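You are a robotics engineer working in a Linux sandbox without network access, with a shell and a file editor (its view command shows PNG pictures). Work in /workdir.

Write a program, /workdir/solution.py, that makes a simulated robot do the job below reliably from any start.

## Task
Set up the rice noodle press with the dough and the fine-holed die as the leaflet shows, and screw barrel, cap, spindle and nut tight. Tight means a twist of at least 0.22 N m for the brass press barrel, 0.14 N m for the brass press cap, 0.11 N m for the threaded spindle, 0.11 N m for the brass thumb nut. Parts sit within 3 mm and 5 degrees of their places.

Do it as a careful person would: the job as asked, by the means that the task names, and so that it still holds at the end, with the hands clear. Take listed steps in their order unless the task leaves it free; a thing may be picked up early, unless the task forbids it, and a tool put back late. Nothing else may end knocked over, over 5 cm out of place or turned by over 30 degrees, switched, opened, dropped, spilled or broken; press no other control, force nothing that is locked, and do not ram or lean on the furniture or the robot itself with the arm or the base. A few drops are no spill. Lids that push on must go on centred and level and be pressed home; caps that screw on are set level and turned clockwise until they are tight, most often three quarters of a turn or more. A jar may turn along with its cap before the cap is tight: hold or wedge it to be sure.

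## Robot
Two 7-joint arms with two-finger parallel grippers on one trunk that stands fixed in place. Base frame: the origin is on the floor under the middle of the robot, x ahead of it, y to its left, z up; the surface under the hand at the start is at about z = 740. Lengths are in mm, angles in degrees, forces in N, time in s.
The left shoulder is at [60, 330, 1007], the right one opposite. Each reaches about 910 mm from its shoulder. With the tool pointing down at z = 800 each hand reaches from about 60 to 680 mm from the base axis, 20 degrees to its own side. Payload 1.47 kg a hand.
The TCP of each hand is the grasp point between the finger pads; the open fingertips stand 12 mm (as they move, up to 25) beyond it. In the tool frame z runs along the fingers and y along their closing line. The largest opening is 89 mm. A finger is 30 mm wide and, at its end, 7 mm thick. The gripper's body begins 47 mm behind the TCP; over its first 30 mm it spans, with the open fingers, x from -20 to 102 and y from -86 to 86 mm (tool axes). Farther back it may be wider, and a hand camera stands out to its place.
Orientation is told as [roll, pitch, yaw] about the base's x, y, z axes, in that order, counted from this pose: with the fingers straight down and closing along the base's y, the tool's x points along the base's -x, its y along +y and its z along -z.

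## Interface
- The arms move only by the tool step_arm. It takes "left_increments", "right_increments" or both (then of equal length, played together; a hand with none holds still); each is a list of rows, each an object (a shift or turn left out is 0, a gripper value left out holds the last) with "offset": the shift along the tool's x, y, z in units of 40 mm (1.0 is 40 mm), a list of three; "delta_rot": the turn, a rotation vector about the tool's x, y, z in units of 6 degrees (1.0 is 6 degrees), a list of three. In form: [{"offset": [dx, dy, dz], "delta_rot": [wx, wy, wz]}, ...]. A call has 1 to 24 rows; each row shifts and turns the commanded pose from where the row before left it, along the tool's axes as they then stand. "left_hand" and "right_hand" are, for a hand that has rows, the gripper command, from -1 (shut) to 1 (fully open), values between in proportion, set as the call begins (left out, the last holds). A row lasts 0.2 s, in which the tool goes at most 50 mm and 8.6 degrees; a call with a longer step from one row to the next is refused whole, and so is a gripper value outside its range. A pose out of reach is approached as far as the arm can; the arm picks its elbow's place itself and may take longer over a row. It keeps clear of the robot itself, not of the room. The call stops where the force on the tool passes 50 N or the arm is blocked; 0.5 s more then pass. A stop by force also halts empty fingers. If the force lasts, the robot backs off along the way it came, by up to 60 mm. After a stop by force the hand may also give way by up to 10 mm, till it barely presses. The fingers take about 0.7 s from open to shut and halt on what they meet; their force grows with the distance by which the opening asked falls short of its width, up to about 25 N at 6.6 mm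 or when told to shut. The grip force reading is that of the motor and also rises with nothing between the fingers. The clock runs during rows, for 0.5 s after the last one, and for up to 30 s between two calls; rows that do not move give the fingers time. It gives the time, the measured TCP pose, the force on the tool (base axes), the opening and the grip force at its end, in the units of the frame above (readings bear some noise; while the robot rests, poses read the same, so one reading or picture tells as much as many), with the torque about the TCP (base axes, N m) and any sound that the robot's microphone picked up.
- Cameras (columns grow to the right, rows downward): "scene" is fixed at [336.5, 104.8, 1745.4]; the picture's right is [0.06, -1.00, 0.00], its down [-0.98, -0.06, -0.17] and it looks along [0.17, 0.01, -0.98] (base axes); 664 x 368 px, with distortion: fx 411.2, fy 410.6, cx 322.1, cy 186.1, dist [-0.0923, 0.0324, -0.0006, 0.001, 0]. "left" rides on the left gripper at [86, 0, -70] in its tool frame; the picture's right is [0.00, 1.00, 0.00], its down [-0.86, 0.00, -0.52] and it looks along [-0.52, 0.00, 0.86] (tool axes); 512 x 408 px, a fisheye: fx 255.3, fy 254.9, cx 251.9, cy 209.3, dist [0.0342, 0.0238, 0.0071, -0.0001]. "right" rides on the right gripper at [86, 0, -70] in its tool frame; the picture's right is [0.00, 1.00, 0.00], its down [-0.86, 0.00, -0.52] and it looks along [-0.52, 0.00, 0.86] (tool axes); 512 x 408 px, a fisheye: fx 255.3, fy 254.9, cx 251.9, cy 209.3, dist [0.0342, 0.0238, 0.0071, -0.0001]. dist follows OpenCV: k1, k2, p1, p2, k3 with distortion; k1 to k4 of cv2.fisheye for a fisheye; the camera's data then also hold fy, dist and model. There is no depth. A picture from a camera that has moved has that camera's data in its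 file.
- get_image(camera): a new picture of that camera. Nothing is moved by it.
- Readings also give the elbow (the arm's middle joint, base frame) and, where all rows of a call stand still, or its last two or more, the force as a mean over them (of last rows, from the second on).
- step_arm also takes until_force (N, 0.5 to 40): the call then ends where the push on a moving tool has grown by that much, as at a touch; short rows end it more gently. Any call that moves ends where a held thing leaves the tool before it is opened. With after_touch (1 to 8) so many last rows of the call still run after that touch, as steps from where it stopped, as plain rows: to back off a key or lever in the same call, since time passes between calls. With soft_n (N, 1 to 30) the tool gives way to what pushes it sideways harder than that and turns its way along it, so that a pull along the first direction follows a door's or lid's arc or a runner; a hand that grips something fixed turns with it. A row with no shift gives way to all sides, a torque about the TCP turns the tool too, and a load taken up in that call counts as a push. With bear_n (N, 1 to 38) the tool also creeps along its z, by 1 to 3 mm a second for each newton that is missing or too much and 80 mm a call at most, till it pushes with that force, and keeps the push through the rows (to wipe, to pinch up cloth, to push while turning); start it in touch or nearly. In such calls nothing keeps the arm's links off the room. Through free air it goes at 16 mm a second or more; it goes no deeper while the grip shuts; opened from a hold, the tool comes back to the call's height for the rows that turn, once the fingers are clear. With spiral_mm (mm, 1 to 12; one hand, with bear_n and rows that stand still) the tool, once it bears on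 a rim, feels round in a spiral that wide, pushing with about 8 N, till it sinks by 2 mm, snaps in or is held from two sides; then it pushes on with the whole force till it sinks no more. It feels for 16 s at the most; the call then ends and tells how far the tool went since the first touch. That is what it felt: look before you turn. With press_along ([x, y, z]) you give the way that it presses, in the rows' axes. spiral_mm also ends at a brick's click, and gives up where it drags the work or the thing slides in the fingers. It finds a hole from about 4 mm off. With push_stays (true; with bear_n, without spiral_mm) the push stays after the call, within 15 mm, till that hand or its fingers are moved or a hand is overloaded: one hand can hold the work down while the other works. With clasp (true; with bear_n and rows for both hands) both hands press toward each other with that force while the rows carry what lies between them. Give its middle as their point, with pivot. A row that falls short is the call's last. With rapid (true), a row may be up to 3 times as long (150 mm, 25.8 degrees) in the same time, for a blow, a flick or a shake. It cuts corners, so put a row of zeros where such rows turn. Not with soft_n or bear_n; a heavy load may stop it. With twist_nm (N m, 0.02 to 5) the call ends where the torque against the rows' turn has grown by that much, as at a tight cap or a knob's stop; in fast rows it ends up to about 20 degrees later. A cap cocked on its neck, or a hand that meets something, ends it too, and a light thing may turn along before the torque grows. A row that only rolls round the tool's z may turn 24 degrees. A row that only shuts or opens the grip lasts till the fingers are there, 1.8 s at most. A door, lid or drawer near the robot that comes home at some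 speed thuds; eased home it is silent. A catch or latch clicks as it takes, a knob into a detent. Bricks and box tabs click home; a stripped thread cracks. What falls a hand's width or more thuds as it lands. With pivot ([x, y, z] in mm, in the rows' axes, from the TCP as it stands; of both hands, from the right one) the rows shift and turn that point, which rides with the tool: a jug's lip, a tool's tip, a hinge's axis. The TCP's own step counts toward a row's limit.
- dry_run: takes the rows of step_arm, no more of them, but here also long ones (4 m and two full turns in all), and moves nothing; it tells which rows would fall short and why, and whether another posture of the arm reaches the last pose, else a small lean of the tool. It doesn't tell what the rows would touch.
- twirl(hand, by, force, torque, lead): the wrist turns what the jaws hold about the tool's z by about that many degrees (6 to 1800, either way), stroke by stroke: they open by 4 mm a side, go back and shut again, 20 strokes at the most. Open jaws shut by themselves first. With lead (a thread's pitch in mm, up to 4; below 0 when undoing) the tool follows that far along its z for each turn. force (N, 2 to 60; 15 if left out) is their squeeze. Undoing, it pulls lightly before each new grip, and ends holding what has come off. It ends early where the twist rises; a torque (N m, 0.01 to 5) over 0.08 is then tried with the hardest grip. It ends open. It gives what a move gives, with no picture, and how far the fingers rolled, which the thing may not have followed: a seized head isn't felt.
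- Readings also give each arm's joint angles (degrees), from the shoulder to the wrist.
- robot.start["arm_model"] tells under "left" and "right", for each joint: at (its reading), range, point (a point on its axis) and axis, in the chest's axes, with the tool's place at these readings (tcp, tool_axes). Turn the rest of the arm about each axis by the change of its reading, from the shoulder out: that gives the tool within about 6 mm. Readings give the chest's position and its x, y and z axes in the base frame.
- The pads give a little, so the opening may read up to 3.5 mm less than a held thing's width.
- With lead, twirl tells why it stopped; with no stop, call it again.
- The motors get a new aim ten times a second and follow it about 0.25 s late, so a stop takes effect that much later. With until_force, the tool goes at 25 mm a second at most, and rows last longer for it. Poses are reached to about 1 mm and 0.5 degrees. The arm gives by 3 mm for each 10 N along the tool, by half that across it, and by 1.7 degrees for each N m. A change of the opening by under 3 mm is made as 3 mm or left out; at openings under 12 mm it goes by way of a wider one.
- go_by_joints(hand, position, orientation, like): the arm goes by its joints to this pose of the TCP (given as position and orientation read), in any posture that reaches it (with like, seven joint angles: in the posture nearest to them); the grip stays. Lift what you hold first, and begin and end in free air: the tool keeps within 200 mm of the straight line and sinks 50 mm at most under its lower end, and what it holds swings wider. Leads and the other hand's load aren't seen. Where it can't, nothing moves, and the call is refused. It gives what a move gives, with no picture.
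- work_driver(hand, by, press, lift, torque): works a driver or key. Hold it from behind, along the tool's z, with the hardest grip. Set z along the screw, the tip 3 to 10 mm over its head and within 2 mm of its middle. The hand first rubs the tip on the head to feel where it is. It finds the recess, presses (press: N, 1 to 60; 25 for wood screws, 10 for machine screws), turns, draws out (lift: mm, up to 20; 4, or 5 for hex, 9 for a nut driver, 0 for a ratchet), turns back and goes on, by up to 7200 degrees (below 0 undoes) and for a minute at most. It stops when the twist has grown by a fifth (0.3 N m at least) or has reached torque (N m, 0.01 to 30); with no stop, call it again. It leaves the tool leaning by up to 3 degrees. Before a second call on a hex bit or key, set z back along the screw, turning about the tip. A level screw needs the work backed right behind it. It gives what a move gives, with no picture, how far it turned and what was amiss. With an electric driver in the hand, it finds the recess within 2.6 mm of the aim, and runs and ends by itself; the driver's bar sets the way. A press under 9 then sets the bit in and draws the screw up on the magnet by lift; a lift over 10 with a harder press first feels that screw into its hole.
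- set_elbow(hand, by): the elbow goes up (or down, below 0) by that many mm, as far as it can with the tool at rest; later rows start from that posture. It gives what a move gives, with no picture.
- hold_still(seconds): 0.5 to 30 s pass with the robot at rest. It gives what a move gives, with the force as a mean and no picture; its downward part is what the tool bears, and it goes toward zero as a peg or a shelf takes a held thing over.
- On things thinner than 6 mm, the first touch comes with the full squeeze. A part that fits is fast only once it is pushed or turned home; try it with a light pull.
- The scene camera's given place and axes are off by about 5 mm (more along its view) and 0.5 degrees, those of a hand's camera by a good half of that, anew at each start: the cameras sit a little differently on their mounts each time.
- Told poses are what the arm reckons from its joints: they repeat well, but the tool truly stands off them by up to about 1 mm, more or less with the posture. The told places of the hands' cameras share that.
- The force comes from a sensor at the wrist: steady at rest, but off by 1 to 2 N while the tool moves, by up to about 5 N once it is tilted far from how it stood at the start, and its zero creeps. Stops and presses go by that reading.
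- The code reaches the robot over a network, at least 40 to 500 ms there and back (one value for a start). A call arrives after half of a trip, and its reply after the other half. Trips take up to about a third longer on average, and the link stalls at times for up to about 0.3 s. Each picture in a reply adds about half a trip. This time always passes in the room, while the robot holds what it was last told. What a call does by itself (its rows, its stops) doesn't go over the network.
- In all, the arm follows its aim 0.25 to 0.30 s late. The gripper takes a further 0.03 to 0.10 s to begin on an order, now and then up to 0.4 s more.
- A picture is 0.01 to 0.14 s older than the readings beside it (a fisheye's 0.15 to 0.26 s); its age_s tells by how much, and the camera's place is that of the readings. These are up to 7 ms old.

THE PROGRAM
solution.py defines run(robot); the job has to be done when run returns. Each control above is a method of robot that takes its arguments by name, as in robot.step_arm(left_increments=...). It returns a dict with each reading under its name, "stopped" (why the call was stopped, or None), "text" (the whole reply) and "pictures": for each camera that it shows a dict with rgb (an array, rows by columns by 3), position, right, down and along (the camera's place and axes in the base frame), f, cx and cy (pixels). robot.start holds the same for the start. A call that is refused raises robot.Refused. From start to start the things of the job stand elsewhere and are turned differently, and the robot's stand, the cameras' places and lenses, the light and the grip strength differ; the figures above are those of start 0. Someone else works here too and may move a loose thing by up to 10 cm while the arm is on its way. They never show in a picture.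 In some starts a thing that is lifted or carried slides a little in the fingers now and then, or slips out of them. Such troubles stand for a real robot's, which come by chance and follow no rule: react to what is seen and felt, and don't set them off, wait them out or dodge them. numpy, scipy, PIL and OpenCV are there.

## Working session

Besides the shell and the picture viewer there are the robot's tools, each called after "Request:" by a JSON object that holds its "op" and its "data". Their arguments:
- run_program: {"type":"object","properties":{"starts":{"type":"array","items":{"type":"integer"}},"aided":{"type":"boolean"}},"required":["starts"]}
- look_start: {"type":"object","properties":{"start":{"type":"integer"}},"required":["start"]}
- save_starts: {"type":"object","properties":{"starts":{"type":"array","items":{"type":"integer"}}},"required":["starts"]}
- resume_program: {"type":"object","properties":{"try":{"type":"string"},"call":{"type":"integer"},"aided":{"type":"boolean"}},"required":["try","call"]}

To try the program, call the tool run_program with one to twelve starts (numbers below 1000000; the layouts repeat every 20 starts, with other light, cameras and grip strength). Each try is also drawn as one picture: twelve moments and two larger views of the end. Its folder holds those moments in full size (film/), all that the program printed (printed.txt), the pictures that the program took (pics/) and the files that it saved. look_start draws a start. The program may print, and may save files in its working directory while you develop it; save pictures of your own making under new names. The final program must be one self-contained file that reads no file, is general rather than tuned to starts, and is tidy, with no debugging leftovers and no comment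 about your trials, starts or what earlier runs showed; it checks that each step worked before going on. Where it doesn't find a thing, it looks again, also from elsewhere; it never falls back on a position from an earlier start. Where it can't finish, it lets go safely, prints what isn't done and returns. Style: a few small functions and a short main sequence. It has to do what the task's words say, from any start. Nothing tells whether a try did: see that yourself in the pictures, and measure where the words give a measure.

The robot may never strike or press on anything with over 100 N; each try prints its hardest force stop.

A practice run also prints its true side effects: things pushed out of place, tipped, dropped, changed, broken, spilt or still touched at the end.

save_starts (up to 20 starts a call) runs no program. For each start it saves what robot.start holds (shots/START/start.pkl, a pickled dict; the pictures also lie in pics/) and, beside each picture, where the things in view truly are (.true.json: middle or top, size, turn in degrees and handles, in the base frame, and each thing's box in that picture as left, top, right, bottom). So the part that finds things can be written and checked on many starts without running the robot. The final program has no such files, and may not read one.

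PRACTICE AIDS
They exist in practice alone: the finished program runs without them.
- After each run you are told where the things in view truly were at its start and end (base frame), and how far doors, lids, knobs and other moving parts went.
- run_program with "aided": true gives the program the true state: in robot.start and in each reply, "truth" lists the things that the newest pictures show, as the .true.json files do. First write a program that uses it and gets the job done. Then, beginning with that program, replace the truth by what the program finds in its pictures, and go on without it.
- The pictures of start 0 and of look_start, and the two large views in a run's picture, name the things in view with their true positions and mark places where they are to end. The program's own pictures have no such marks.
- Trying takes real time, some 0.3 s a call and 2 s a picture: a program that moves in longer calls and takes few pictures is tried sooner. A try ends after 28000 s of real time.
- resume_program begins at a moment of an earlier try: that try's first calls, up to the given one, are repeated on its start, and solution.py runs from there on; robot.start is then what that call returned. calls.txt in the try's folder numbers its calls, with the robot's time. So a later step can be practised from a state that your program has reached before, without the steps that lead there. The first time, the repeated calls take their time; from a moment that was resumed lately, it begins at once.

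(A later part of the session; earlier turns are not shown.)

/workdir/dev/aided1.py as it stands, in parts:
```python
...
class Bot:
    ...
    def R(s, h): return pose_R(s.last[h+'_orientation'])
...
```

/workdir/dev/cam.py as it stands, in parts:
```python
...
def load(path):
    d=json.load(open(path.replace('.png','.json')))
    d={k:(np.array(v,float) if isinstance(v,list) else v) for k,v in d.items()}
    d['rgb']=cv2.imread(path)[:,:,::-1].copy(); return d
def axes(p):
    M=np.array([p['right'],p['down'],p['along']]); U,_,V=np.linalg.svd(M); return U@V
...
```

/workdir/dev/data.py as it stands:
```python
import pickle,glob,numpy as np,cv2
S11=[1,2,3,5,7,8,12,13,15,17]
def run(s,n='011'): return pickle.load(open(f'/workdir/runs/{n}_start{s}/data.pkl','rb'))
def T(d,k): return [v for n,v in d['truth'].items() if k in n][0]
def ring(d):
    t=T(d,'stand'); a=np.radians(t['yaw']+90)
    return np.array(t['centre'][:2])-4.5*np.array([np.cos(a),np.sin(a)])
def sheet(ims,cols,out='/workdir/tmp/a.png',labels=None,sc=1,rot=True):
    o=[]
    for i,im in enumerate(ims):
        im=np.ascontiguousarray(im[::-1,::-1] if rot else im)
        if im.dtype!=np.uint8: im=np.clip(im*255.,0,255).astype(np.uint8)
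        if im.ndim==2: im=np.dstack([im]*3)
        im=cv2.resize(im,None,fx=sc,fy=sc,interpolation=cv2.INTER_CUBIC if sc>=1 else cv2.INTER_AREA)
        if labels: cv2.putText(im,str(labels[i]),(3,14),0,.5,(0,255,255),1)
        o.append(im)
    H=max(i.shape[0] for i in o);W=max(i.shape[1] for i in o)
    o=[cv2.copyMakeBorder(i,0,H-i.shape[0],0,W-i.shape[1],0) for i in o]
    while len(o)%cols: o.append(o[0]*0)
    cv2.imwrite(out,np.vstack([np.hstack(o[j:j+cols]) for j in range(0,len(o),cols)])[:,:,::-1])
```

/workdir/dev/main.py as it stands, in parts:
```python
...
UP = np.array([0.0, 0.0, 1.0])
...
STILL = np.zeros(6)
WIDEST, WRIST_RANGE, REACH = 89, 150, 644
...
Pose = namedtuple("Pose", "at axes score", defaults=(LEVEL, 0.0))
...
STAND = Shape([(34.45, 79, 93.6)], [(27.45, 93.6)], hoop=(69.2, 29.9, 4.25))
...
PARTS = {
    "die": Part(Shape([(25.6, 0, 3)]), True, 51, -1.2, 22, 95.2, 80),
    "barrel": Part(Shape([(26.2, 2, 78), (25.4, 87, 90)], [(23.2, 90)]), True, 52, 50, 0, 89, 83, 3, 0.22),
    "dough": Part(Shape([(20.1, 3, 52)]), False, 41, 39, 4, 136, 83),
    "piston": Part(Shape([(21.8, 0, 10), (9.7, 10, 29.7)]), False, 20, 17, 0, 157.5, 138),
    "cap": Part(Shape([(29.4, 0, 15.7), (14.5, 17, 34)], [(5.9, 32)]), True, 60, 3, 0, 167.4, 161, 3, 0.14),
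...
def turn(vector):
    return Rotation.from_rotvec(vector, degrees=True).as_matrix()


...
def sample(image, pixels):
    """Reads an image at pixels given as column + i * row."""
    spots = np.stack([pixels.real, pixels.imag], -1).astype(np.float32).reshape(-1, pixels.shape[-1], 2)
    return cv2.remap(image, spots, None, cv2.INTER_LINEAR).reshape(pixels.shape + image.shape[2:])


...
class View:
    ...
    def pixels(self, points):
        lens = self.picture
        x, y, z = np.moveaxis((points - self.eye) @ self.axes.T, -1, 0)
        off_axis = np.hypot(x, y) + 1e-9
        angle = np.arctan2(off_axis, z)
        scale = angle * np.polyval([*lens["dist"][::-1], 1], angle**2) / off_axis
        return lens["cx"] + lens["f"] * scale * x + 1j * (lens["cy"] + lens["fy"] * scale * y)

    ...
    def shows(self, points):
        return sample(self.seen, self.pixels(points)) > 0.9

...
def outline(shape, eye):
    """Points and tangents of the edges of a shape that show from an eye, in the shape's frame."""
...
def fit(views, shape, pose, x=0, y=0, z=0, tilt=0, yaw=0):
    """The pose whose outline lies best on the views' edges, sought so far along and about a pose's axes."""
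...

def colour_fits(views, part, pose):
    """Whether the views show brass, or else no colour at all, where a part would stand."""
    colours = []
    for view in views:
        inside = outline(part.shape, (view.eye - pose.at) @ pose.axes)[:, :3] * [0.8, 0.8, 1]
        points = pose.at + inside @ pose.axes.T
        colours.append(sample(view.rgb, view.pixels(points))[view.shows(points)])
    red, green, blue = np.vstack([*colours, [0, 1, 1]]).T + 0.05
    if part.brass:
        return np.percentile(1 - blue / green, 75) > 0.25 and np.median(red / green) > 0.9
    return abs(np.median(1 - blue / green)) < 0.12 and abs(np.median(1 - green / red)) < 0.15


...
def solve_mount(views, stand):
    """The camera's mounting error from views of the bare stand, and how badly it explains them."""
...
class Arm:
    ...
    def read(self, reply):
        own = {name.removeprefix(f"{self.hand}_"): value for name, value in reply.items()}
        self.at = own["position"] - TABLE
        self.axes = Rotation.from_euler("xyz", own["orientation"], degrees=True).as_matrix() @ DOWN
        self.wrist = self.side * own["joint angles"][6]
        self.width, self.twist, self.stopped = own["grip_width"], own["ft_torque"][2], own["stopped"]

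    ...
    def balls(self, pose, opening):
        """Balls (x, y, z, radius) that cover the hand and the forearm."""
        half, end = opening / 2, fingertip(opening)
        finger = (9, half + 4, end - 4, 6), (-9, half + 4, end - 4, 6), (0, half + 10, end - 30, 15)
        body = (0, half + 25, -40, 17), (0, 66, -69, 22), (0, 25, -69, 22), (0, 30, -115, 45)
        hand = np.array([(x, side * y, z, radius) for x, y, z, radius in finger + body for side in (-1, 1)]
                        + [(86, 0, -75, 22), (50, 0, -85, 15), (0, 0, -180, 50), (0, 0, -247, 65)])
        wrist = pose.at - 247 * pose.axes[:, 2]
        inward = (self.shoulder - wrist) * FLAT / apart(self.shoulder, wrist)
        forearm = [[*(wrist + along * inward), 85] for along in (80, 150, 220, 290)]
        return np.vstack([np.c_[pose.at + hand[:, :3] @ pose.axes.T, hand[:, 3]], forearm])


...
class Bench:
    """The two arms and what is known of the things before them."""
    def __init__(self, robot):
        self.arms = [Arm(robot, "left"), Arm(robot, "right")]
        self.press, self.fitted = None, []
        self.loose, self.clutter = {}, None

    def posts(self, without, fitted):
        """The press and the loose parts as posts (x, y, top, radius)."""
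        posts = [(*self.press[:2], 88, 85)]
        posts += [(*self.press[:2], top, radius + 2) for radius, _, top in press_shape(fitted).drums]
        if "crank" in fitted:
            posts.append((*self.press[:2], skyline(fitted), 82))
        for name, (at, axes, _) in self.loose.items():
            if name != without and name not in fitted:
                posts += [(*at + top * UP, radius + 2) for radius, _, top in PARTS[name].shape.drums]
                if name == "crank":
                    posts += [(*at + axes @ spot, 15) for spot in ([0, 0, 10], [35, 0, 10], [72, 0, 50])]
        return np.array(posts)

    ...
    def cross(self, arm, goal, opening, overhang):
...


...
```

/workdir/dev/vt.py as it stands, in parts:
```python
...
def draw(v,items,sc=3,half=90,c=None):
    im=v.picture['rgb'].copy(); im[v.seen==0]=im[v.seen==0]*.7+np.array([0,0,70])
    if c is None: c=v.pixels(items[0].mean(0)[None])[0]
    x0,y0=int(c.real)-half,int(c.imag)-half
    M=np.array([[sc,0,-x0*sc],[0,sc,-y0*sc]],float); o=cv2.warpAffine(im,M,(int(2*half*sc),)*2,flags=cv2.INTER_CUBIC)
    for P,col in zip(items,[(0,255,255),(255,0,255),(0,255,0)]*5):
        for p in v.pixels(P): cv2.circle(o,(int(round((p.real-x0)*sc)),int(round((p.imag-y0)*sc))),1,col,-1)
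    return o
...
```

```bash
    """The outside of the press with the parts fitted so far."""
    outer = [PARTS[name] for name in fitted if PARTS[name].turns]
    drums = [(radius, part.seat + low, part.seat + high) for part in outer for radius, low, high in part.shape.drums]
    holes = [(radius, part.seat + height) for part in outer for radius, height in part.shape.holes]
    return STAND._replace(drums=STAND.drums + drums, holes=STAND.holes + holes)


def skyline(fitted):
    """The height of the tallest thing on the table."""
    return 300 if "crank" in fitted else max(top_of(press_shape(fitted)), 140)


# ---------------------------------------------------------------- finding things

def look_round(bench, arm, wrist=-WRIST_RANGE):
    """Views of the table from high on an arm's own side."""
    views = []
    for x in (600, 430):
        place = np.array([x, 150 * arm.side, max(250, skyline(bench.fitted) + 45)])
        bench.travel(arm, arm.pointing_down(place, wrist * arm.side), WIDEST)
        views.append(arm.look())
    return views


def fresh_views(bench):
    """Yields one set of views of the whole table after another, each from other sides."""
    for wrist in (-WRIST_RANGE, 110, 0):
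        yield [view for arm in bench.arms for view in look_round(bench, arm, wrist)]


def spot_press(bench, views):
    """Notes where the views show the press; tells whether they do."""
    shape = press_shape(bench.fitted)
    found = [] if bench.press is None else [fit(views, shape, Pose(bench.press), 5, 5)]
    if not found or found[0].score < 1.5 * CONVINCING:
        found = ranked(found + search(views, shape, 0, bench.press))
    if found:
        bench.press = found[0].at
    return bool(found)


def spot_part(bench, views, name, near=None):
    """Notes where the views show a loose part; tells whether they do."""
    part, others = PARTS[name], bench.posts(name, bench.fitted)
    expected = part.rest if near is None else near[2]
    found = [pose for height in {part.rest, 0} for pose in search(views, part.shape, height, near)
             if apart(others[:, :3], pose.at).min() > 25 and colour_fits(views, part, pose)
             and (name != "die" or fine_holes(views, pose) > 12)]
    if found:
        bench.loose[name] = max(found, key=lambda pose: pose.score + 0.08 * (abs(pose.at[2] - expected) < 1))
    return bool(found)


def find_press(bench, views):
    if not any(spot_press(bench, some) for some in itertools.chain([views], fresh_views(bench))):
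        raise Trouble("the press is nowhere to be seen")


def find_part(bench, name):
    if not any(spot_part(bench, views, name) for views in fresh_views(bench)):
        raise Trouble(f"the {name} is nowhere to be seen")


def calibrate(bench, arm):
    """Learns how a hand's camera sits by looking at the stand from several sides; gives the views."""
    bench.travel(arm, arm.pointing_down(bench.press + 190 * UP, 120 * arm.side), WIDEST)
    views = [arm.look()]
    for wrist, height in ((120, 125), (0, 125), (0, 190), (-120, 190), (-120, 125)):
        arm.move(arm.pointing_down(bench.press + height * UP, wrist * arm.side))
        views.append(arm.look())
    mount, misfit = solve_mount(views, bench.press)
    stand = fit(views, STAND, Pose(bench.press), 8, 8)
    if misfit > 0.5 or min(fit([view], STAND, stand).score for view in views) < CONVINCING:
        find_press(bench, [arm.look()])
        raise Trouble("the views of the stand disagree")
    arm.mount, bench.press = mount, stand.at
    return views


def survey(bench):
    """Finds the stand, the parts and the clutter around them."""
    find_press(bench, [arm.look() for arm in bench.arms])
    close, wide = [], []
    for arm in bench.arms:
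        close += persist(calibrate, bench, arm)
        wide += look_round(bench, arm)
    bench.clutter = map_clutter(close + wide, bench.press)
    for name in PARTS:
        spot_part(bench, wide, name) or spot_part(bench, close, name)


# ---------------------------------------------------------------- fetching parts

Grasp = namedtuple("Grasp", "cost room arm tool lean")
Hold = namedtuple("Hold", "arm name offset axes origin lean")


def opening_for(name):
    return min(PARTS[name].width + 22, WIDEST)


def pinching(part, place, yaw, lean):
    """The tool's pose that pinches a part at a place, with the fingertips clear of the table."""
    axes = turn(yaw * UP) @ place.axes @ turn([0, lean, 0]) @ DOWN
    pinch = max(part.pinch, 1 + 15 * abs(axes[2, 0]) - place.at[2])
    return Pose(place.at + pinch * UP - fingertip(part.width) * axes[:, 2], axes)


def over_press(bench, name):
    """Where the TCP is while it holds a part just clear of the press."""
    part, earlier = PARTS[name], list(PARTS)[:list(PARTS).index(name)]
    return bench.press + (top_of(press_shape(earlier)) + 8 + part.pinch + fingertip(part.width)) * UP


def grasps(bench, name, place, fitted, arms, leans):
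    """Yields the ways in which the arms can get at a part, with the room that each leaves."""
    part, posts = PARTS[name], bench.posts(name, fitted)
    distance = apart(bench.clutter[:, :3], place.at)
    clutter = bench.clutter[(distance > part.width / 2 + 25) & (distance < 170)]
    for arm, yaw, lean in itertools.product(arms, range(0, 360, 180 if part.shape.lines else 15), leans):
        tool = pinching(part, place, yaw, lean)
        if abs(arm.wrist_at(tool)) > WRIST_RANGE or arm.stretch(shifted(tool, 40 * UP)) > REACH:
            continue
        way_in = [arm.within_reach(at_least(tool, height)) for height in np.linspace(0, skyline(fitted) + 45, 7)]
        balls = [arm.balls(pose, opening_for(name)) for pose in way_in]
        room = np.min([gaps(some, posts) for some in balls], 0)
        crowding = np.sum(np.maximum(30 - room, 0) ** 2) + np.sum(np.clip(12 - gaps(balls[0], clutter), 0, 25) ** 2)
        effort = 10 * abs(lean) + 0.2 * arm.stretch(tool) + 0.05 * abs(arm.wrist_at(tool) - arm.wrist)
        yield Grasp(crowding + effort, room.min(), arm, tool, lean)


def straight_grasp(bench, name, place, fitted):
    """The best roomy grasp from straight above by an arm that also reaches the press, if there is one."""
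    arms = [arm for arm in bench.arms if arm.stretch(Pose(over_press(bench, name), DOWN)) < REACH]
    return cheapest(grasp for grasp in grasps(bench, name, place, fitted, arms, [0]) if grasp.room > 4)


def cheapest(choices):
    return min(choices, key=lambda grasp: grasp.cost, default=None)


def hover(bench, name):
    """Brings an open hand just above a loose part, following it if it has been moved."""
    part, views = PARTS[name], []
    for _ in range(6):
        if name not in bench.loose:
            find_part(bench, name)
        place = bench.loose[name]
        grasp = straight_grasp(bench, name, place, bench.fitted)
        grasp = grasp or cheapest(grasps(bench, name, place, bench.fitted, bench.arms, range(-24, 25, 12)))
        if not grasp:
            raise Trouble(f"the {name} is out of reach")
        bench.travel(grasp.arm, shifted(grasp.tool, (top_of(part.shape) - part.pinch + 15) * UP), opening_for(name))
        views = views[-1:] + [grasp.arm.look()]
        if not spot_part(bench, views, name, place.at):
            views = []
            del bench.loose[name]
            continue
        seen = bench.loose[name]
        swing = turn_between(place.axes, seen.axes)
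        if norm(seen.at - place.at) < 6 and norm(swing) < 10:
            return grasp._replace(tool=Pose(grasp.tool.at + seen.at - place.at, turn(swing) @ grasp.tool.axes))
    raise Trouble(f"the {name} is not where it seemed to be")


def pick(bench, name):
    """Grips a loose part and tells how it sits in the hand."""
    part = PARTS[name]
    _, _, arm, tool, lean = hover(bench, name)
    arm.settle(at_least(tool, arm.at[2]), 0.8)
    if arm.move(tool, pace=5, until_force=6) and arm.at[2] > tool.at[2] + 2:
        raise Trouble(f"the fingers met something beside the {name}")
    place = fit([arm.look()], part.shape, bench.loose[name], 3, 3)
    if place.score < 0.8 * CONVINCING:
        raise Trouble(f"the {name} is not between the fingers")
    arm.settle(shifted(tool, place.at - bench.loose[name].at), 0.5)
    arm.grip(part.width - 6 if name == "dough" else 0)
    if not part.width - 7 < arm.width < part.width + 3:
        arm.grip(opening_for(name))
        raise Trouble(f"the fingers did not close on the {name}")
    offset = (place.at - arm.at) @ arm.axes * [1, 0, 1]
    return Hold(arm, name, offset, tool.axes.T @ place.axes, Pose(arm.at, tool.axes), lean)


def carry(bench, hold, goal):
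    bench.travel(hold.arm, goal, overhang=hold.offset[2] + 5)
    if hold.arm.width < PARTS[hold.name].width - 7:
        raise Trouble(f"the {hold.name} slipped out")


def put_down(bench, hold, tool):
    """Sets a held part down gently where the tool's pose puts it."""
    arm = hold.arm
    carry(bench, hold, shifted(tool, 40 * UP))
    arm.settle(shifted(tool, 35 * UP))
    arm.lower(38, pace=3)
    arm.grip(opening_for(hold.name))
    bench.loose[hold.name] = Pose(tool.at + tool.axes @ hold.offset, tool.axes @ hold.axes)


def move_to_free_spot(bench, hold, fitted):
    """Puts a held part on bare table where it can be gripped straight once these parts are fitted."""
    name, cells = hold.name, GRID[::16, ::16].reshape(-1, 3)
    room = gaps(np.c_[cells, cells[:, 2]], np.vstack([bench.clutter, bench.posts(name, bench.fitted)]))
    for cell in cells[np.argsort(0.1 * apart(cells, hold.origin.at) - np.minimum(room, 70))][:80]:
        place = Pose(cell, bench.loose[name].axes)
        grasp = cheapest(grasps(bench, name, place, bench.fitted, [hold.arm], [hold.lean]))
        if grasp and grasp.room > 10 and straight_grasp(bench, name, shifted(place, 20 * UP), fitted):
            return put_down(bench, hold, grasp.tool)
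    put_down(bench, hold, hold.origin)
    raise Trouble(f"there is no free spot for the {name}")


def make_handy(bench, name, fitted):
    """Moves a part that could not be gripped straight once these parts are fitted."""
    if name in bench.loose and not PARTS[name].rest and not straight_grasp(bench, name, bench.loose[name], fitted):
        move_to_free_spot(bench, pick(bench, name), fitted)


# ---------------------------------------------------------------- fitting parts

def look_past(hold):
    """A view of what lies beyond the held part."""
    arm, shape = hold.arm, PARTS[hold.name].shape
    view = arm.look()
    rims = [arc(radius, height) for radius, _, top in shape.drums for height in (0, top)]
    rims += [line([*corner, 0], [*corner, height]) for corners, height in shape.lines for corner in corners]
    view.blank(arm.at + (hold.offset + np.vstack(rims)[:, :3] @ hold.axes.T) @ arm.axes.T)
    return view


def line_up(bench, hold, wrist):
    """Holds a part just above the press, on its axis."""
    arm = hold.arm

    def goal():
        tool = arm.pointing_down(over_press(bench, hold.name), wrist)
        return shifted(tool, -tool.axes @ hold.offset * FLAT)

    for _ in range(4):
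        carry(bench, hold, shifted(goal(), 10 * UP))
        expected = bench.press
        if not spot_press(bench, [look_past(hold)]):
            raise Trouble("the press is not under the hand")
        if apart(bench.press, expected) < 4:
            return arm.settle(shifted(goal(), -4 * UP))
    raise Trouble("the press is not where it seemed to be")


def set_in(hold):
    """Lowers a part to its entry, feeling for the opening if it lands on the rim."""
    arm, part = hold.arm, PARTS[hold.name]
    level = part.entry + hold.offset[2]
    hangs = hold.name in ("dough", "piston")
    for feel in (False, False, True, True):
        if feel and hold.name != "dough":
            arm.step([STILL] * 3, bear_n=4, spiral_mm=3)
        touched = arm.lower(arm.at[2] - level + (0 if hangs else 3))
        if not (touched or hangs):
            raise Trouble(f"the {hold.name} met nothing")
        if arm.at[2] < level + (8 if hold.name == "spindle" else 2):
            return
    raise Trouble(f"the {hold.name} does not go in")


def twist_up(arm, twist, slack, step=3):
    """Turns on in small steps until a twist is felt; gives the highest that was."""
    felt = [0]
    while felt[-1] < twist and len(felt) < 15 and arm.wrist > -WRIST_RANGE - 15:
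        arm.roll(step)
        felt.append(arm.twist - slack)
    return max(felt)


def screw(bench, hold):
    """Screws a part home stroke by stroke: briskly at first, slowly toward the seat."""
    arm, part = hold.arm, PARTS[hold.name]
    whole, turned, slack = 360 * part.turns, 0, arm.twist
    for _ in range(2 * part.turns + 5):
        stroke, brisk = arm.wrist + WRIST_RANGE, whole - 70 - turned
        if brisk > 10:
            turned += arm.roll(min(stroke, brisk), bear_n=4, twist_nm=1.3 * part.twist)
        else:
            turned += arm.roll(stroke, 6, twist_nm=0.6 * part.twist)
        if arm.stopped and twist_up(arm, 1.6 * part.twist, slack) > 1.3 * part.twist:
            return
        arm.grip(part.width + 8)
        arm.roll(arm.wrist - WRIST_RANGE)
        height = np.interp(turned, [0, whole], [part.entry, part.seat]) + part.pinch + fingertip(part.width)
        arm.settle(arm.pointing_down(bench.press + height * UP, arm.wrist), 0.5)
        slack = arm.twist
        arm.grip(0)
        if abs(arm.width - part.width) > 4:
            raise Trouble(f"the {hold.name} is no longer between the fingers")
    raise Trouble(f"the {hold.name} does not get tight")


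def slip_on_square(hold):
    """Turns the crank on the spindle with a slight wiggle until it drops over the square."""
    arm, slack = hold.arm, hold.arm.twist
    seated = PARTS["crank"].seat + hold.offset[2]
    for wiggle in (0.7, 1.1, 0.9, 1.6):
        start = Pose(arm.at, arm.axes)
        circling = np.diff(wiggle * np.exp(2j * np.pi * np.arange(72) / 4.5), prepend=0)
        if arm.step([np.r_[way.real, way.imag, 0, 0, 0, 1.5] for way in circling], bear_n=4, twist_nm=0.08):
            engaged = twist_up(arm, 1.5 * PARTS["spindle"].twist, slack, 1.5) > PARTS["spindle"].twist
            arm.roll(-8)
            arm.lower(arm.at[2] - seated + 2)
            if engaged and arm.at[2] < seated + 2:
                return
        arm.move(shifted(arm, 2 * UP), shifted(start, 3 * UP))
        arm.settle(shifted(start, 2 * UP))
        arm.lower(12)
    raise Trouble("the crank does not go over the square")


def starting_wrist(bench, hold):
    """Wound back for a thread; for the crank, so that its knob ends on the side away from the robot."""
    arm = hold.arm
    if hold.name == "crank":
        return max(range(-40, WRIST_RANGE + 1, 10),
                   key=lambda wrist: (arm.pointing_down(bench.press, wrist - 50).axes @ hold.axes)[0, 0])
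    return WRIST_RANGE - 5 if PARTS[hold.name].turns else np.clip(arm.wrist, -130, 130)


def check_seated(bench, arm, name):
    bench.travel(arm, arm.pointing_down(bench.press + (skyline([*bench.fitted, name]) + 45) * UP, arm.wrist))
    arm.grip(WIDEST)
    arm.look()


def install(bench, name):
    """Fetches a part, fits it to the press and checks that it sits there."""
    part, hold = PARTS[name], pick(bench, name)
    arm = hold.arm
    if hold.lean or arm.stretch(Pose(over_press(bench, name), DOWN)) > REACH:
        move_to_free_spot(bench, hold, bench.fitted)
        raise Trouble(f"the {name} needs another grip")
    try:
        line_up(bench, hold, starting_wrist(bench, hold))
        set_in(hold)
        if name == "crank":
            slip_on_square(hold)
    except Trouble:
        if arm.width > part.width - 7:
            put_down(bench, hold, hold.origin)
            find_press(bench, look_round(bench, arm))
        raise
    try:
        if part.turns:
            screw(bench, hold)
    finally:
        arm.grip(part.width + 7)
    check_seated(bench, arm, name)
    bench.fitted.append(name)


def persist(step, *arguments):
    """Does a step, beginning it anew a few times if it runs into trouble."""
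    for tries_left in reversed(range(5)):
        try:
            return step(*arguments)
        except Trouble:
            if not tries_left:
                raise


def run(robot):
    bench, order = Bench(robot), list(PARTS)
    try:
        survey(bench)
        for index, name in enumerate(order):
            persist(make_handy, bench, name, order[:index])
        for name in order:
            persist(install, bench, name)
    except (Trouble, robot.Refused) as trouble:
        print(f"Not fitted: {', '.join(order[len(bench.fitted):])} ({trouble}).")
    for arm in bench.arms:
        bench.park(arm)
E
cat > dev/vt.py <<'E'
import sys; sys.path.insert(0,'/workdir/dev')
from data import *
from data import run as load
from main import *
import pickle,time
np.set_printoptions(precision=2,suppress=True,linewidth=200)
def V(d,m=None): return View(d['pic'],Pose(d['tcp']-TABLE,d['R']),d.get('w',88.7),d.get('mount',STILL) if m is None else m)
def draw(v,items,sc=3,half=90,c=None):
    im=v.picture['rgb'].copy(); im[v.seen==0]=im[v.seen==0]*.7+np.array([0,0,70])
    if c is None: c=v.pixels(items[0].mean(0)[None])[0]
    x0,y0=int(c.real)-half,int(c.imag)-half
    M=np.array([[sc,0,-x0*sc],[0,sc,-y0*sc]],float); o=cv2.warpAffine(im,M,(int(2*half*sc),)*2,flags=cv2.INTER_CUBIC)
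    for P,col in zip(items,[(0,255,255),(255,0,255),(0,255,0)]*5):
        for p in v.pixels(P): cv2.circle(o,(int(round((p.real-x0)*sc)),int(round((p.imag-y0)*sc))),1,col,-1)
    return o
def pts(v,sh,p): return p.at+outline(sh,(v.eye-p.at)@p.axes)[:,:3]@p.axes.T
KEY=dict(die='fine')
def true_pose(d,k):
    t=T(d,KEY.get(k,k)); p=np.r_[t['centre'][:2],t['foot_top_z'][0]-740.]; A=LEVEL
    if k=='crank': A=turn(t['yaw']*UP); p-=34.5*A[:,0]
    return Pose(p,A)
class FakeRobot:
    def __init__(s,k): s.start=pickle.load(open(f'/workdir/shots/{k%20}/start.pkl','rb'))
E
cat > tmp/u1.py <<'E'
import sys; sys.path.insert(0,'/workdir/dev')
from vt import *
import json,glob
for s in range(20):
    r=FakeRobot(s); b=Bench(r)
    t=json.load(open(glob.glob(f'shots/{s}/pics/*scene.true.json')[0]))['things']; d=dict(truth={x['name']:x for x in t})
    vs=[View(r.start['pictures'][a.hand],Pose(a.at,a.axes),a.width,a.mount) for a in b.arms]
    f=search(vs,STAND,0); print(s,[(np.round(p.at[:2]-ring(d),1),round(p.score,2)) for p in f[:2]],end=' ')
    b.press=np.r_[ring(d),0]; b.loose={k:true_pose(d,k) for k in PARTS}; b.clutter=np.zeros((0,4)); order=list(PARTS); t0=time.time()
    for i,k in enumerate(order):
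        g=straight_grasp(b,k,b.loose[k],order[:i])
        if g: print(k,g.arm.hand[0],round(g.room),end=' | ')
        else:
            g=cheapest(grasps(b,k,b.loose[k],[],b.arms,range(-24,25,12))); print(k,'AWKWARD',g and (g.arm.hand,round(g.room),g.lean),end=' | ')
    print(round(time.time()-t0,1))
E
python tmp/u1.py
```

```text
0 [(array([-0.9,  0.7]), np.float64(0.41))] die l 65 | barrel l 35 | dough l 43 | piston AWKWARD ('right', 31, 0) | cap l 14 | spindle l 103 | crank AWKWARD ('right', -8, 24) | nut l 89 | 0.2
1 [(array([0.8, 0.3]), np.float64(0.5))] die l 69 | barrel l 60 | dough l 34 | piston r 38 | cap r 30 | spindle r 70 | crank r 66 | nut AWKWARD ('left', 29, 0) | 0.3
2 [(array([-4.9, -3.8]), np.float64(0.46))] die l 65 | barrel l 41 | dough l 39 | piston r 31 | cap l 27 | spindle r 53 | crank AWKWARD ('right', 20, -12) | nut r 162 | 0.2
3 [(array([-2.6, -0.9]), np.float64(0.51))] die l 45 | barrel l 59 | dough l 34 | piston r 36 | cap r 32 | spindle r 34 | crank r 119 | nut l 34 | 0.2
4 [(array([ 3.6, -0.4]), np.float64(0.51))] die l 60 | barrel l 63 | dough l 30 | piston r 52 | cap r 28 | spindle r 57 | crank r 75 | nut AWKWARD ('left', 12, 12) | 0.3
5 [(array([ 0.5, -4.8]), np.float64(0.36))] die l 70 | barrel l 33 | dough l 35 | piston r 26 | cap r 28 | spindle r 82 | crank r 104 | nut AWKWARD ('right', 25, -12) | 0.3
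6 [(array([2.5, 3. ]), np.float64(0.41))] die l 64 | barrel l 49 | dough l 37 | piston r 40 | cap l 33 | spindle l 72 | crank r 64 | nut r 32 | 0.2
7 [(array([-1.8, -1. ]), np.float64(0.46))] die l 76 | barrel l 30 | dough l 32 | piston r 37 | cap l 32 | spindle r 57 | crank r 5 | nut l 114 | 0.2
8 [(array([-2.1,  3.9]), np.float64(0.41))] die l 51 | barrel l 31 | dough l 39 | piston r 30 | cap r 25 | spindle r 88 | crank r 12 | nut AWKWARD ('left', 23, -12) | 0.4
9 [(array([-4. , -1.2]), np.float64(0.48))] die l 59 | barrel l 79 | dough l 29 | piston r 30 | cap r 36 | spindle r 81 | crank AWKWARD ('right', 4, 12) | nut l 137 | 0.2
10 [(array([-1.8, -0.5]), np.float64(0.49))] die l 64 | barrel l 55 | dough l 31 | piston r 37 | cap r 20 | spindle r 94 | crank r 96 | nut AWKWARD ('right', -1, 12) | 0.2
11 [(array([-2.4, -3. ]), np.float64(0.49))] die l 47 | barrel l 52 | dough l 32 | piston r 43 | cap r 11 | spindle r 56 | crank r 13 | nut l 72 | 0.2
12 [(array([ 2. , -1.4]), np.float64(0.53))] die l 64 | barrel l 28 | dough l 36 | piston r 16 | cap l 25 | spindle r 61 | crank r 26 | nut r 19 | 0.2
13 [(array([1.7, 4.8]), np.float64(0.48))] die l 54 | barrel l 37 | dough l 44 | piston r 39 | cap r 33 | spindle r 67 | crank AWKWARD ('right', -15, 0) | nut l 115 | 0.2
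14 [(array([0.1, 2.2]), np.float64(0.5))] die l 43 | barrel l 37 | dough l 49 | piston r 33 | cap r 30 | spindle l 57 | crank l 24 | nut l 123 | 0.2
15 [(array([ 0.3, -0.3]), np.float64(0.5))] die r 67 | barrel l 33 | dough l 45 | piston r 32 | cap l 25 | spindle r 68 | crank AWKWARD ('right', 29, 24) | nut l 7 | 0.2
16 [(array([-1.5,  3.5]), np.float64(0.44))] die l 59 | barrel l 72 | dough l 35 | piston r 43 | cap AWKWARD ('right', 12, -24) | spindle r 47 | crank r 79 | nut AWKWARD ('left', 26, 0) | 0.5
17 [(array([ 0.2, -0.5]), np.float64(0.42))] die l 57 | barrel l 33 | dough l 61 | piston l 27 | cap r 38 | spindle r 116 | crank AWKWARD ('right', 24, 24) | nut l 162 | 0.2
18 [(array([-3. , -1.6]), np.float64(0.49))] die l 44 | barrel l 35 | dough l 31 | piston l 40 | cap r 43 | spindle r 48 | crank r 64 | nut r 171 | 0.2
19 [(array([ 0.4, -0.1]), np.float64(0.43))] die l 66 | barrel l 32 | dough l 37 | piston r 53 | cap l 17 | spindle r 89 | crank r 33 | nut r 102 | 0.1
```

```bash
cd /workdir; cat > tmp/u2.py <<'E'
import sys; sys.path.insert(0,'/workdir/dev')
from vt import *
M={}
for s in S11:
    D=load(s); cal=[d for d in D if d['tag']=='cal']; c=np.r_[ring(D[0]),0]
    vs=[V(d) for d in cal]; m,e=solve_mount(vs,c+[3,-3,0]); st=fit(vs,STAND,Pose(c),8,8); M[s,cal[0]['hand']]=m
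    def legs(yaw): return np.array([st.at+turn((yaw+k)*UP)@[r,0,z] for k in (0,120,240) for r,z in ((45,82),(58,82),(71,76))])
    y=min(range(0,120,3),key=lambda yaw:sum(sample(v.rgb,v.pixels(legs(yaw))).sum() for v in vs))
    print(s,m,round(e,2),st.at-c,np.array([fit([v],STAND,st).score for v in vs]),y,(T(D[0],'stand')['yaw']+90)%120)
    if s==1: sheet([draw(v,[legs(0)],2,140) for v in vs],3)
pickle.dump(M,open('tmp/m11.pkl','wb'))
E
python tmp/u2.py
```

```text
1 [ 0.41 -0.97 -2.09 -0.04  0.06  0.07] 0.17 [ 0.  -0.3  0. ] [0.62 0.57 0.58 0.61 0.6  0.6 ] 114 0.0
2 [ 0.32  3.    9.54 -0.07 -0.08  0.03] 0.26 [ 0.1 -0.1  0. ] [0.58 0.56 0.59 0.63 0.62 0.6 ] 117 2.0
3 [ 1.04  0.54 -0.32 -0.04 -0.06  0.  ] 0.3 [-0.8 -0.9  0. ] [0.57 0.55 0.53 0.65 0.62 0.58] 6 7.0
5 [ 1.27 -0.6  -4.63 -0.27 -0.37 -0.14] 0.28 [-0.1  0.   0. ] [0.6  0.6  0.53 0.57 0.59 0.62] 6 7.0
7 [ 0.55 -0.23 -3.48 -0.17 -0.1  -0.01] 0.35 [-0.7  0.7  0. ] [0.56 0.5  0.52 0.52 0.57 0.56] 0 0.0
8 [-0.42 -1.25 -5.23 -0.03 -0.28 -0.19] 0.22 [ 0.  -0.3  0. ] [0.56 0.54 0.53 0.63 0.58 0.57] 3 4.0
12 [-2.23 -0.2  -0.65 -0.4  -0.47 -0.29] 0.25 [ 0.1 -0.3  0. ] [0.59 0.56 0.57 0.65 0.62 0.58] 114 119.0
13 [-3.02  0.5   3.67 -0.32  0.13 -0.01] 0.29 [1.1 0.6 0. ] [0.62 0.61 0.56 0.6  0.63 0.64] 9 5.0
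15 [ 1.89 -0.2   2.25 -0.23 -0.02  0.05] 0.2 [0.2 0.1 0. ] [0.59 0.61 0.53 0.56 0.57 0.59] 0 4.0
17 [ 0.49  3.18 -6.5   0.11 -0.01 -0.04] 0.27 [ 1.3 -0.4  0. ] [0.53 0.49 0.49 0.53 0.57 0.57] 96 95.0
```

View /workdir/tmp/a.png

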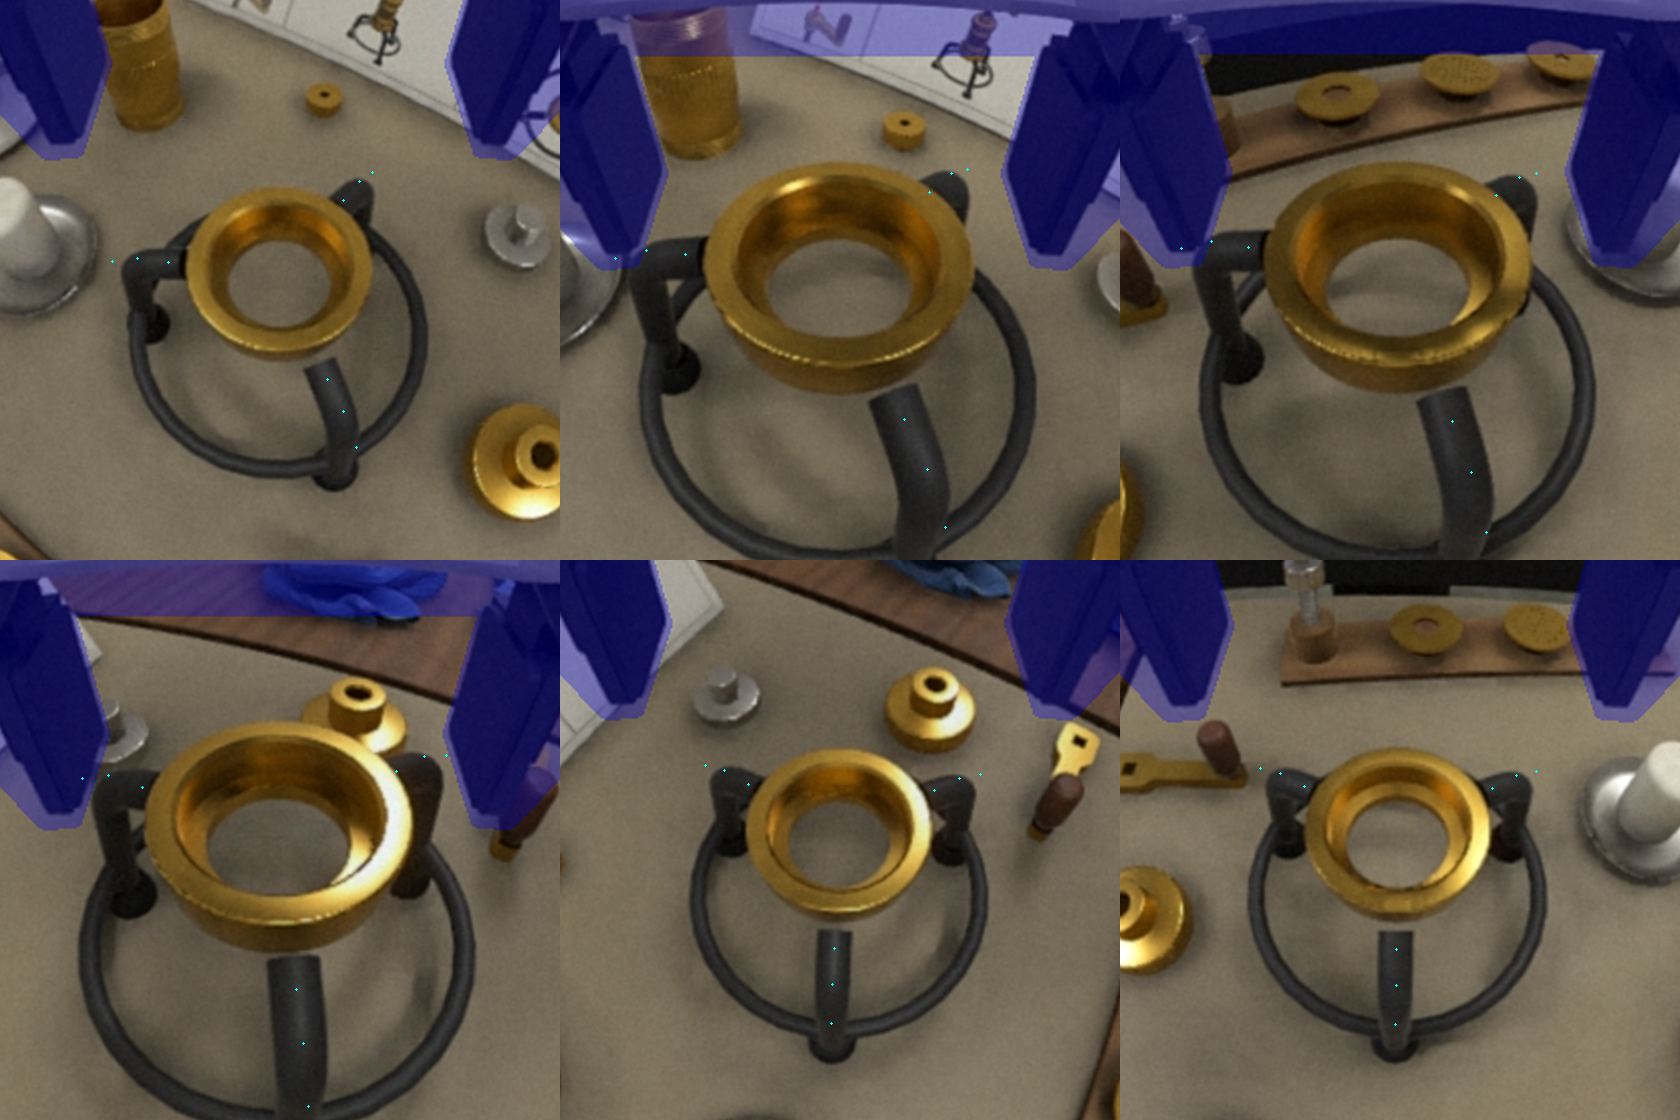

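```bash
cd /workdir; python - <<'E'
import re
s=open('dev/main.py').read()
s=s.replace("""        posts = [(*self.press[:2], 88, 85)]
""","""        posts = [(*self.press[:2], top, radius) for top, radius in ((15, 84), (45, 76), (84, 67))]
""")
s=s.replace("""            posts.append((*self.press[:2], skyline(fitted), 82))
""","""            posts += [(*self.press + turn(yaw * UP) @ [55, 0, skyline(fitted)], 38) for yaw in (-66, -22, 22, 66)]
""")
s=s.replace("(0, 0, -180, 50), (0, 0, -247, 65)])","(0, 0, -180, 45), (0, 0, -247, 45)])")
s=s.replace("""        forearm = [[*(wrist + along * inward), 85] for along in (80, 150, 220, 290)]
""","""        bulge = 25 * self.side * np.cross(inward, UP)
        forearm = [(*wrist + (76 + along) * inward + bulge + along / 3 * UP, 72) for along in (0, 70, 140, 210)]
""")
s=s.replace("width + 22, WIDEST)","width + 18, WIDEST)")
s=s.replace("""posts += [(*at + axes @ spot, 15) for spot in ([0, 0, 10], [35, 0, 10], [72, 0, 50])]""","""posts += [(*at + axes @ [along, 0, 10], 12) for along in (0, 20, 40, 60)]
                    posts += [(*at + axes @ [72, 0, 50], 11)]""")
open('dev/main.py','w').write(s)
E
python tmp/u1.py | sed 's/\[(array.*)\]//'
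```

```text
0  die l 65 | barrel l 30 | dough l 45 | piston AWKWARD ('right', 33, 0) | cap l 28 | spindle l 105 | crank AWKWARD ('right', 11, 24) | nut l 107 | 0.3
1  die l 69 | barrel l 74 | dough l 31 | piston r 37 | cap r 33 | spindle r 76 | crank r 32 | nut AWKWARD ('left', 37, 0) | 0.4
2  die l 65 | barrel l 37 | dough l 59 | piston r 35 | cap r 35 | spindle r 56 | crank r 22 | nut r 206 | 0.3
3  die l 50 | barrel l 67 | dough l 31 | piston r 40 | cap r 36 | spindle r 39 | crank r 136 | nut l 30 | 0.3
4  die l 68 | barrel l 63 | dough l 35 | piston r 52 | cap r 31 | spindle r 59 | crank r 94 | nut l 5 | 0.3
5  die l 70 | barrel l 35 | dough l 55 | piston r 32 | cap r 37 | spindle r 87 | crank r 122 | nut r 24 | 0.3
6  die l 64 | barrel l 57 | dough l 56 | piston r 28 | cap l 31 | spindle l 75 | crank r 82 | nut r 41 | 0.3
7  die l 78 | barrel l 36 | dough l 41 | piston r 41 | cap r 31 | spindle r 61 | crank r 24 | nut l 134 | 0.3
8  die l 51 | barrel l 35 | dough l 55 | piston r 44 | cap r 26 | spindle r 92 | crank r 30 | nut l 29 | 0.3
9  die l 62 | barrel l 94 | dough l 49 | piston r 32 | cap r 31 | spindle r 84 | crank r 12 | nut l 154 | 0.3
10  die l 64 | barrel l 69 | dough l 30 | piston r 30 | cap r 29 | spindle r 99 | crank r 114 | nut AWKWARD ('right', 17, 12) | 0.2
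11  die l 54 | barrel l 67 | dough l 38 | piston r 29 | cap l 16 | spindle r 60 | crank r 30 | nut l 91 | 0.3
12  die l 64 | barrel l 33 | dough l 39 | piston r 21 | cap l 35 | spindle r 61 | crank r 28 | nut r 64 | 0.3
13  die l 55 | barrel l 33 | dough l 49 | piston r 42 | cap r 35 | spindle r 68 | crank AWKWARD ('right', -9, 0) | nut l 108 | 0.3
14  die l 43 | barrel l 38 | dough l 68 | piston r 51 | cap r 39 | spindle l 57 | crank l 42 | nut l 141 | 0.2
15  die r 70 | barrel l 44 | dough l 64 | piston r 50 | cap l 32 | spindle r 71 | crank l 18 | nut l 30 | 0.2
16  die l 66 | barrel l 72 | dough l 35 | piston r 42 | cap r 10 | spindle r 50 | crank r 33 | nut AWKWARD ('left', 31, 0) | 0.6
17  die l 58 | barrel l 29 | dough l 80 | piston r 32 | cap r 40 | spindle r 121 | crank l 22 | nut l 179 | 0.3
18  die l 44 | barrel l 42 | dough l 48 | piston l 44 | cap r 31 | spindle r 52 | crank r 66 | nut r 209 | 0.3
19  die l 66 | barrel l 40 | dough l 55 | piston r 71 | cap l 26 | spindle r 94 | crank r 51 | nut r 120 | 0.3
```

```bash
cd /workdir; python - <<'E'
s=open('dev/main.py').read()
s=s.replace("""        posts = [(*self.press[:2], top, radius) for top, radius in ((15, 84), (45, 76), (84, 67))]
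""","""        posts = [(*self.press[:2], 35, 75)] + [(*spot + 6 * UP, 11) for spot in self.press + legs(self.leg_yaw)]
""")
s=s.replace("self.press, self.fitted = None, []","self.press, self.leg_yaw, self.fitted = None, 0, []")
s=s.replace('''def skyline(fitted):''','''def legs(yaw):
    """Points along the three legs of the stand, from its middle."""
    leg = np.array([(46, 0, 80), (58, 0, 76), (64, 0, 55), (74, 0, 8)])
    return np.vstack([leg @ turn((yaw + third) * UP).T for third in (0, 120, 240)])


def skyline(fitted):''')
s=s.replace("""        bench.press = found[0].at
""","""        bench.press = found[0].at
        bench.leg_yaw = min(range(0, 120, 4), key=lambda yaw: colours(views, bench.press + legs(yaw)).mean())
""")
a=s.index('def colour_fits'); b=s.index('    if part.brass:')
s=s[:a]+'''def colours(views, points):
    """The colours in which the views show points, and one plain white so that there always are some."""
    return np.vstack([[1, 1, 1], *(sample(view.rgb, view.pixels(points))[view.shows(points)] for view in views)])


def colour_fits(views, part, pose):
    """Whether the views show brass, or else no colour at all, where a part would stand."""
    inside = outline(part.shape, 1e5 * UP)[:, :3] * [0.8, 0.8, 1]
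    red, green, blue = colours(views, pose.at + inside @ pose.axes.T).T + 0.05
'''+s[b:]
open('dev/main.py','w').write(s)
E
sed -i 's/b.press=np.r_\[ring(d),0\];/spot_press(b,vs); print(b.leg_yaw,(T(d,"stand")["yaw"]+90)%120,end=" "); b.press=np.r_[ring(d),0];/' tmp/u1.py
python tmp/u1.py | sed 's/\[(array.*)\]//'
cat > tmp/u3.py <<'E'
import sys; sys.path.insert(0,'/workdir/dev')
from vt import *
import collections
M=pickle.load(open('tmp/m11.pkl','rb')); R=collections.defaultdict(list)
for s in S11:
    D=load(s); b=Bench(FakeRobot(s)); b.press=np.r_[ring(D[0]),0]
    wide=[V(d,M.get((s,d['hand']),STILL)) for d in D[:4]]
    for k in PARTS:
        ok=spot_part(b,wide,k); R['wide',k].append(round(norm(b.loose[k].at-true_pose(D[3],k).at),1) if ok else -1)
    for k in PARTS:
        d=[d for d in D if d['tag']=='hover '+KEY.get(k,k) and (s,d['hand']) in M]
        if d:
            d=d[0]; ok=spot_part(b,[V(d,M[s,d['hand']])],k,true_pose(D[3],k).at); R['hover',k].append(round(norm(b.loose[k].at-true_pose(d,k).at),1) if ok else -1)
        b.fitted.append(k)
for k in sorted(R): print(k,np.array(R[k]))
E
time python tmp/u3.py
```

```text
0  8 3.0 die l 65 | barrel l 38 | dough l 45 | piston AWKWARD ('right', 35, 0) | cap l 29 | spindle l 105 | crank l 11 | nut l 112 | 0.3
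1  116 0.0 die l 69 | barrel l 74 | dough l 30 | piston r 41 | cap r 37 | spindle r 76 | crank r 31 | nut AWKWARD ('left', 34, 0) | 0.4
2  0 2.0 die l 65 | barrel l 51 | dough l 61 | piston r 53 | cap r 30 | spindle r 56 | crank r 22 | nut r 215 | 0.3
3  4 7.0 die l 58 | barrel l 67 | dough l 44 | piston r 58 | cap r 33 | spindle r 39 | crank r 134 | nut l 30 | 0.3
4  116 0.0 die l 68 | barrel l 63 | dough l 36 | piston r 52 | cap r 31 | spindle r 59 | crank r 91 | nut l 5 | 0.3
5  0 7.0 die l 70 | barrel l 34 | dough l 57 | piston r 37 | cap r 32 | spindle r 87 | crank r 120 | nut r 30 | 0.3
6  8 5.0 die l 64 | barrel l 57 | dough l 56 | piston r 36 | cap l 31 | spindle l 75 | crank r 91 | nut r 42 | 0.3
7  116 0.0 die l 78 | barrel l 39 | dough l 44 | piston r 60 | cap r 32 | spindle r 61 | crank r 39 | nut l 139 | 0.3
8  4 4.0 die l 51 | barrel l 34 | dough l 55 | piston r 54 | cap r 27 | spindle r 92 | crank r 30 | nut l 37 | 0.4
9  44 46.0 die l 62 | barrel l 94 | dough l 65 | piston r 34 | cap r 37 | spindle r 84 | crank r 35 | nut l 157 | 0.3
10  4 0.0 die l 64 | barrel l 69 | dough l 38 | piston r 47 | cap r 36 | spindle r 99 | crank r 111 | nut AWKWARD ('right', 18, 12) | 0.2
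11  0 2.0 die l 61 | barrel l 67 | dough l 30 | piston r 34 | cap l 16 | spindle r 60 | crank r 30 | nut l 100 | 0.3
12  116 119.0 die l 64 | barrel l 31 | dough l 40 | piston r 28 | cap r 26 | spindle r 61 | crank r 28 | nut r 73 | 0.3
13  4 5.0 die l 55 | barrel l 33 | dough l 49 | piston r 53 | cap r 29 | spindle r 68 | crank r 15 | nut l 108 | 0.3
14  116 118.0 die l 43 | barrel l 38 | dough l 73 | piston r 51 | cap r 36 | spindle l 57 | crank l 41 | nut l 144 | 0.3
15  8 4.0 die r 70 | barrel l 49 | dough l 63 | piston r 55 | cap r 26 | spindle r 71 | crank r 19 | nut l 30 | 0.3
16  116 116.0 die l 68 | barrel l 72 | dough l 51 | piston r 43 | cap r 10 | spindle r 50 | crank r 32 | nut AWKWARD ('left', 31, 0) | 0.5
17  92 95.0 die l 58 | barrel l 36 | dough l 86 | piston r 40 | cap r 42 | spindle r 121 | crank r 21 | nut l 183 | 0.3
18  112 113.0 die l 44 | barrel l 51 | dough l 54 | piston l 52 | cap r 37 | spindle r 52 | crank r 66 | nut r 217 | 0.3
19  20 22.0 die l 66 | barrel l 51 | dough l 55 | piston r 80 | cap l 26 | spindle r 94 | crank r 52 | nut r 117 | 0.3
('hover', 'barrel') [0.5 0.8 0.5 0.3 1.1 0.5 0.6 0.7]
('hover', 'cap') [0.7 1.2 0.9 0.4 1.1]
('hover', 'crank') [0.6 0.7 1.5 0.5 0.6 0.8 1.6 0.8]
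('hover', 'die') [0.3 0.2 0.4 0.3 1.4 0.2 0.2 1.1 0.6 1.5]
('hover', 'dough') [0.3 0.2 0.  0.3 1.1 0.3 0.8 1.1]
('hover', 'nut') [0.9 0.5 1.2 0.9 0.5 0.9]
('hover', 'piston') [0.6 0.7 0.4]
('hover', 'spindle') [1.1 0.9 1.5 1.3 1.2 0.4 0.4 1.1]
('wide', 'barrel') [1.  0.7 2.3 2.4 2.8 0.9 1.2 1.7 1.7 2.6]
('wide', 'cap') [1.3 0.4 1.8 1.7 3.4 3.3 1.1 0.3 0.4 0.9]
('wide', 'crank') [1.2 0.7 3.4 0.7 3.3 2.7 0.1 2.  1.1 0.8]
('wide', 'die') [0.6 5.9 1.  1.6 4.5 0.9 0.7 1.8 0.7 3.4]
('wide', 'dough') [0.6 0.7 1.5 2.4 1.9 0.3 0.3 1.3 1.6 2.4]
('wide', 'nut') [1.3 4.  2.  1.4 2.2 7.7 0.6 2.2 1.2 4. ]
('wide', 'piston') [ 1.1 -1.   2.4  0.7  4.   2.4  1.8  0.2  0.7  2.8]
('wide', 'spindle') [0.9 1.4 1.3 8.1 5.3 1.  0.4 0.4 0.9 1.6]
real	0m55.619s
user	0m54.050s
sys	0m2.378s
```

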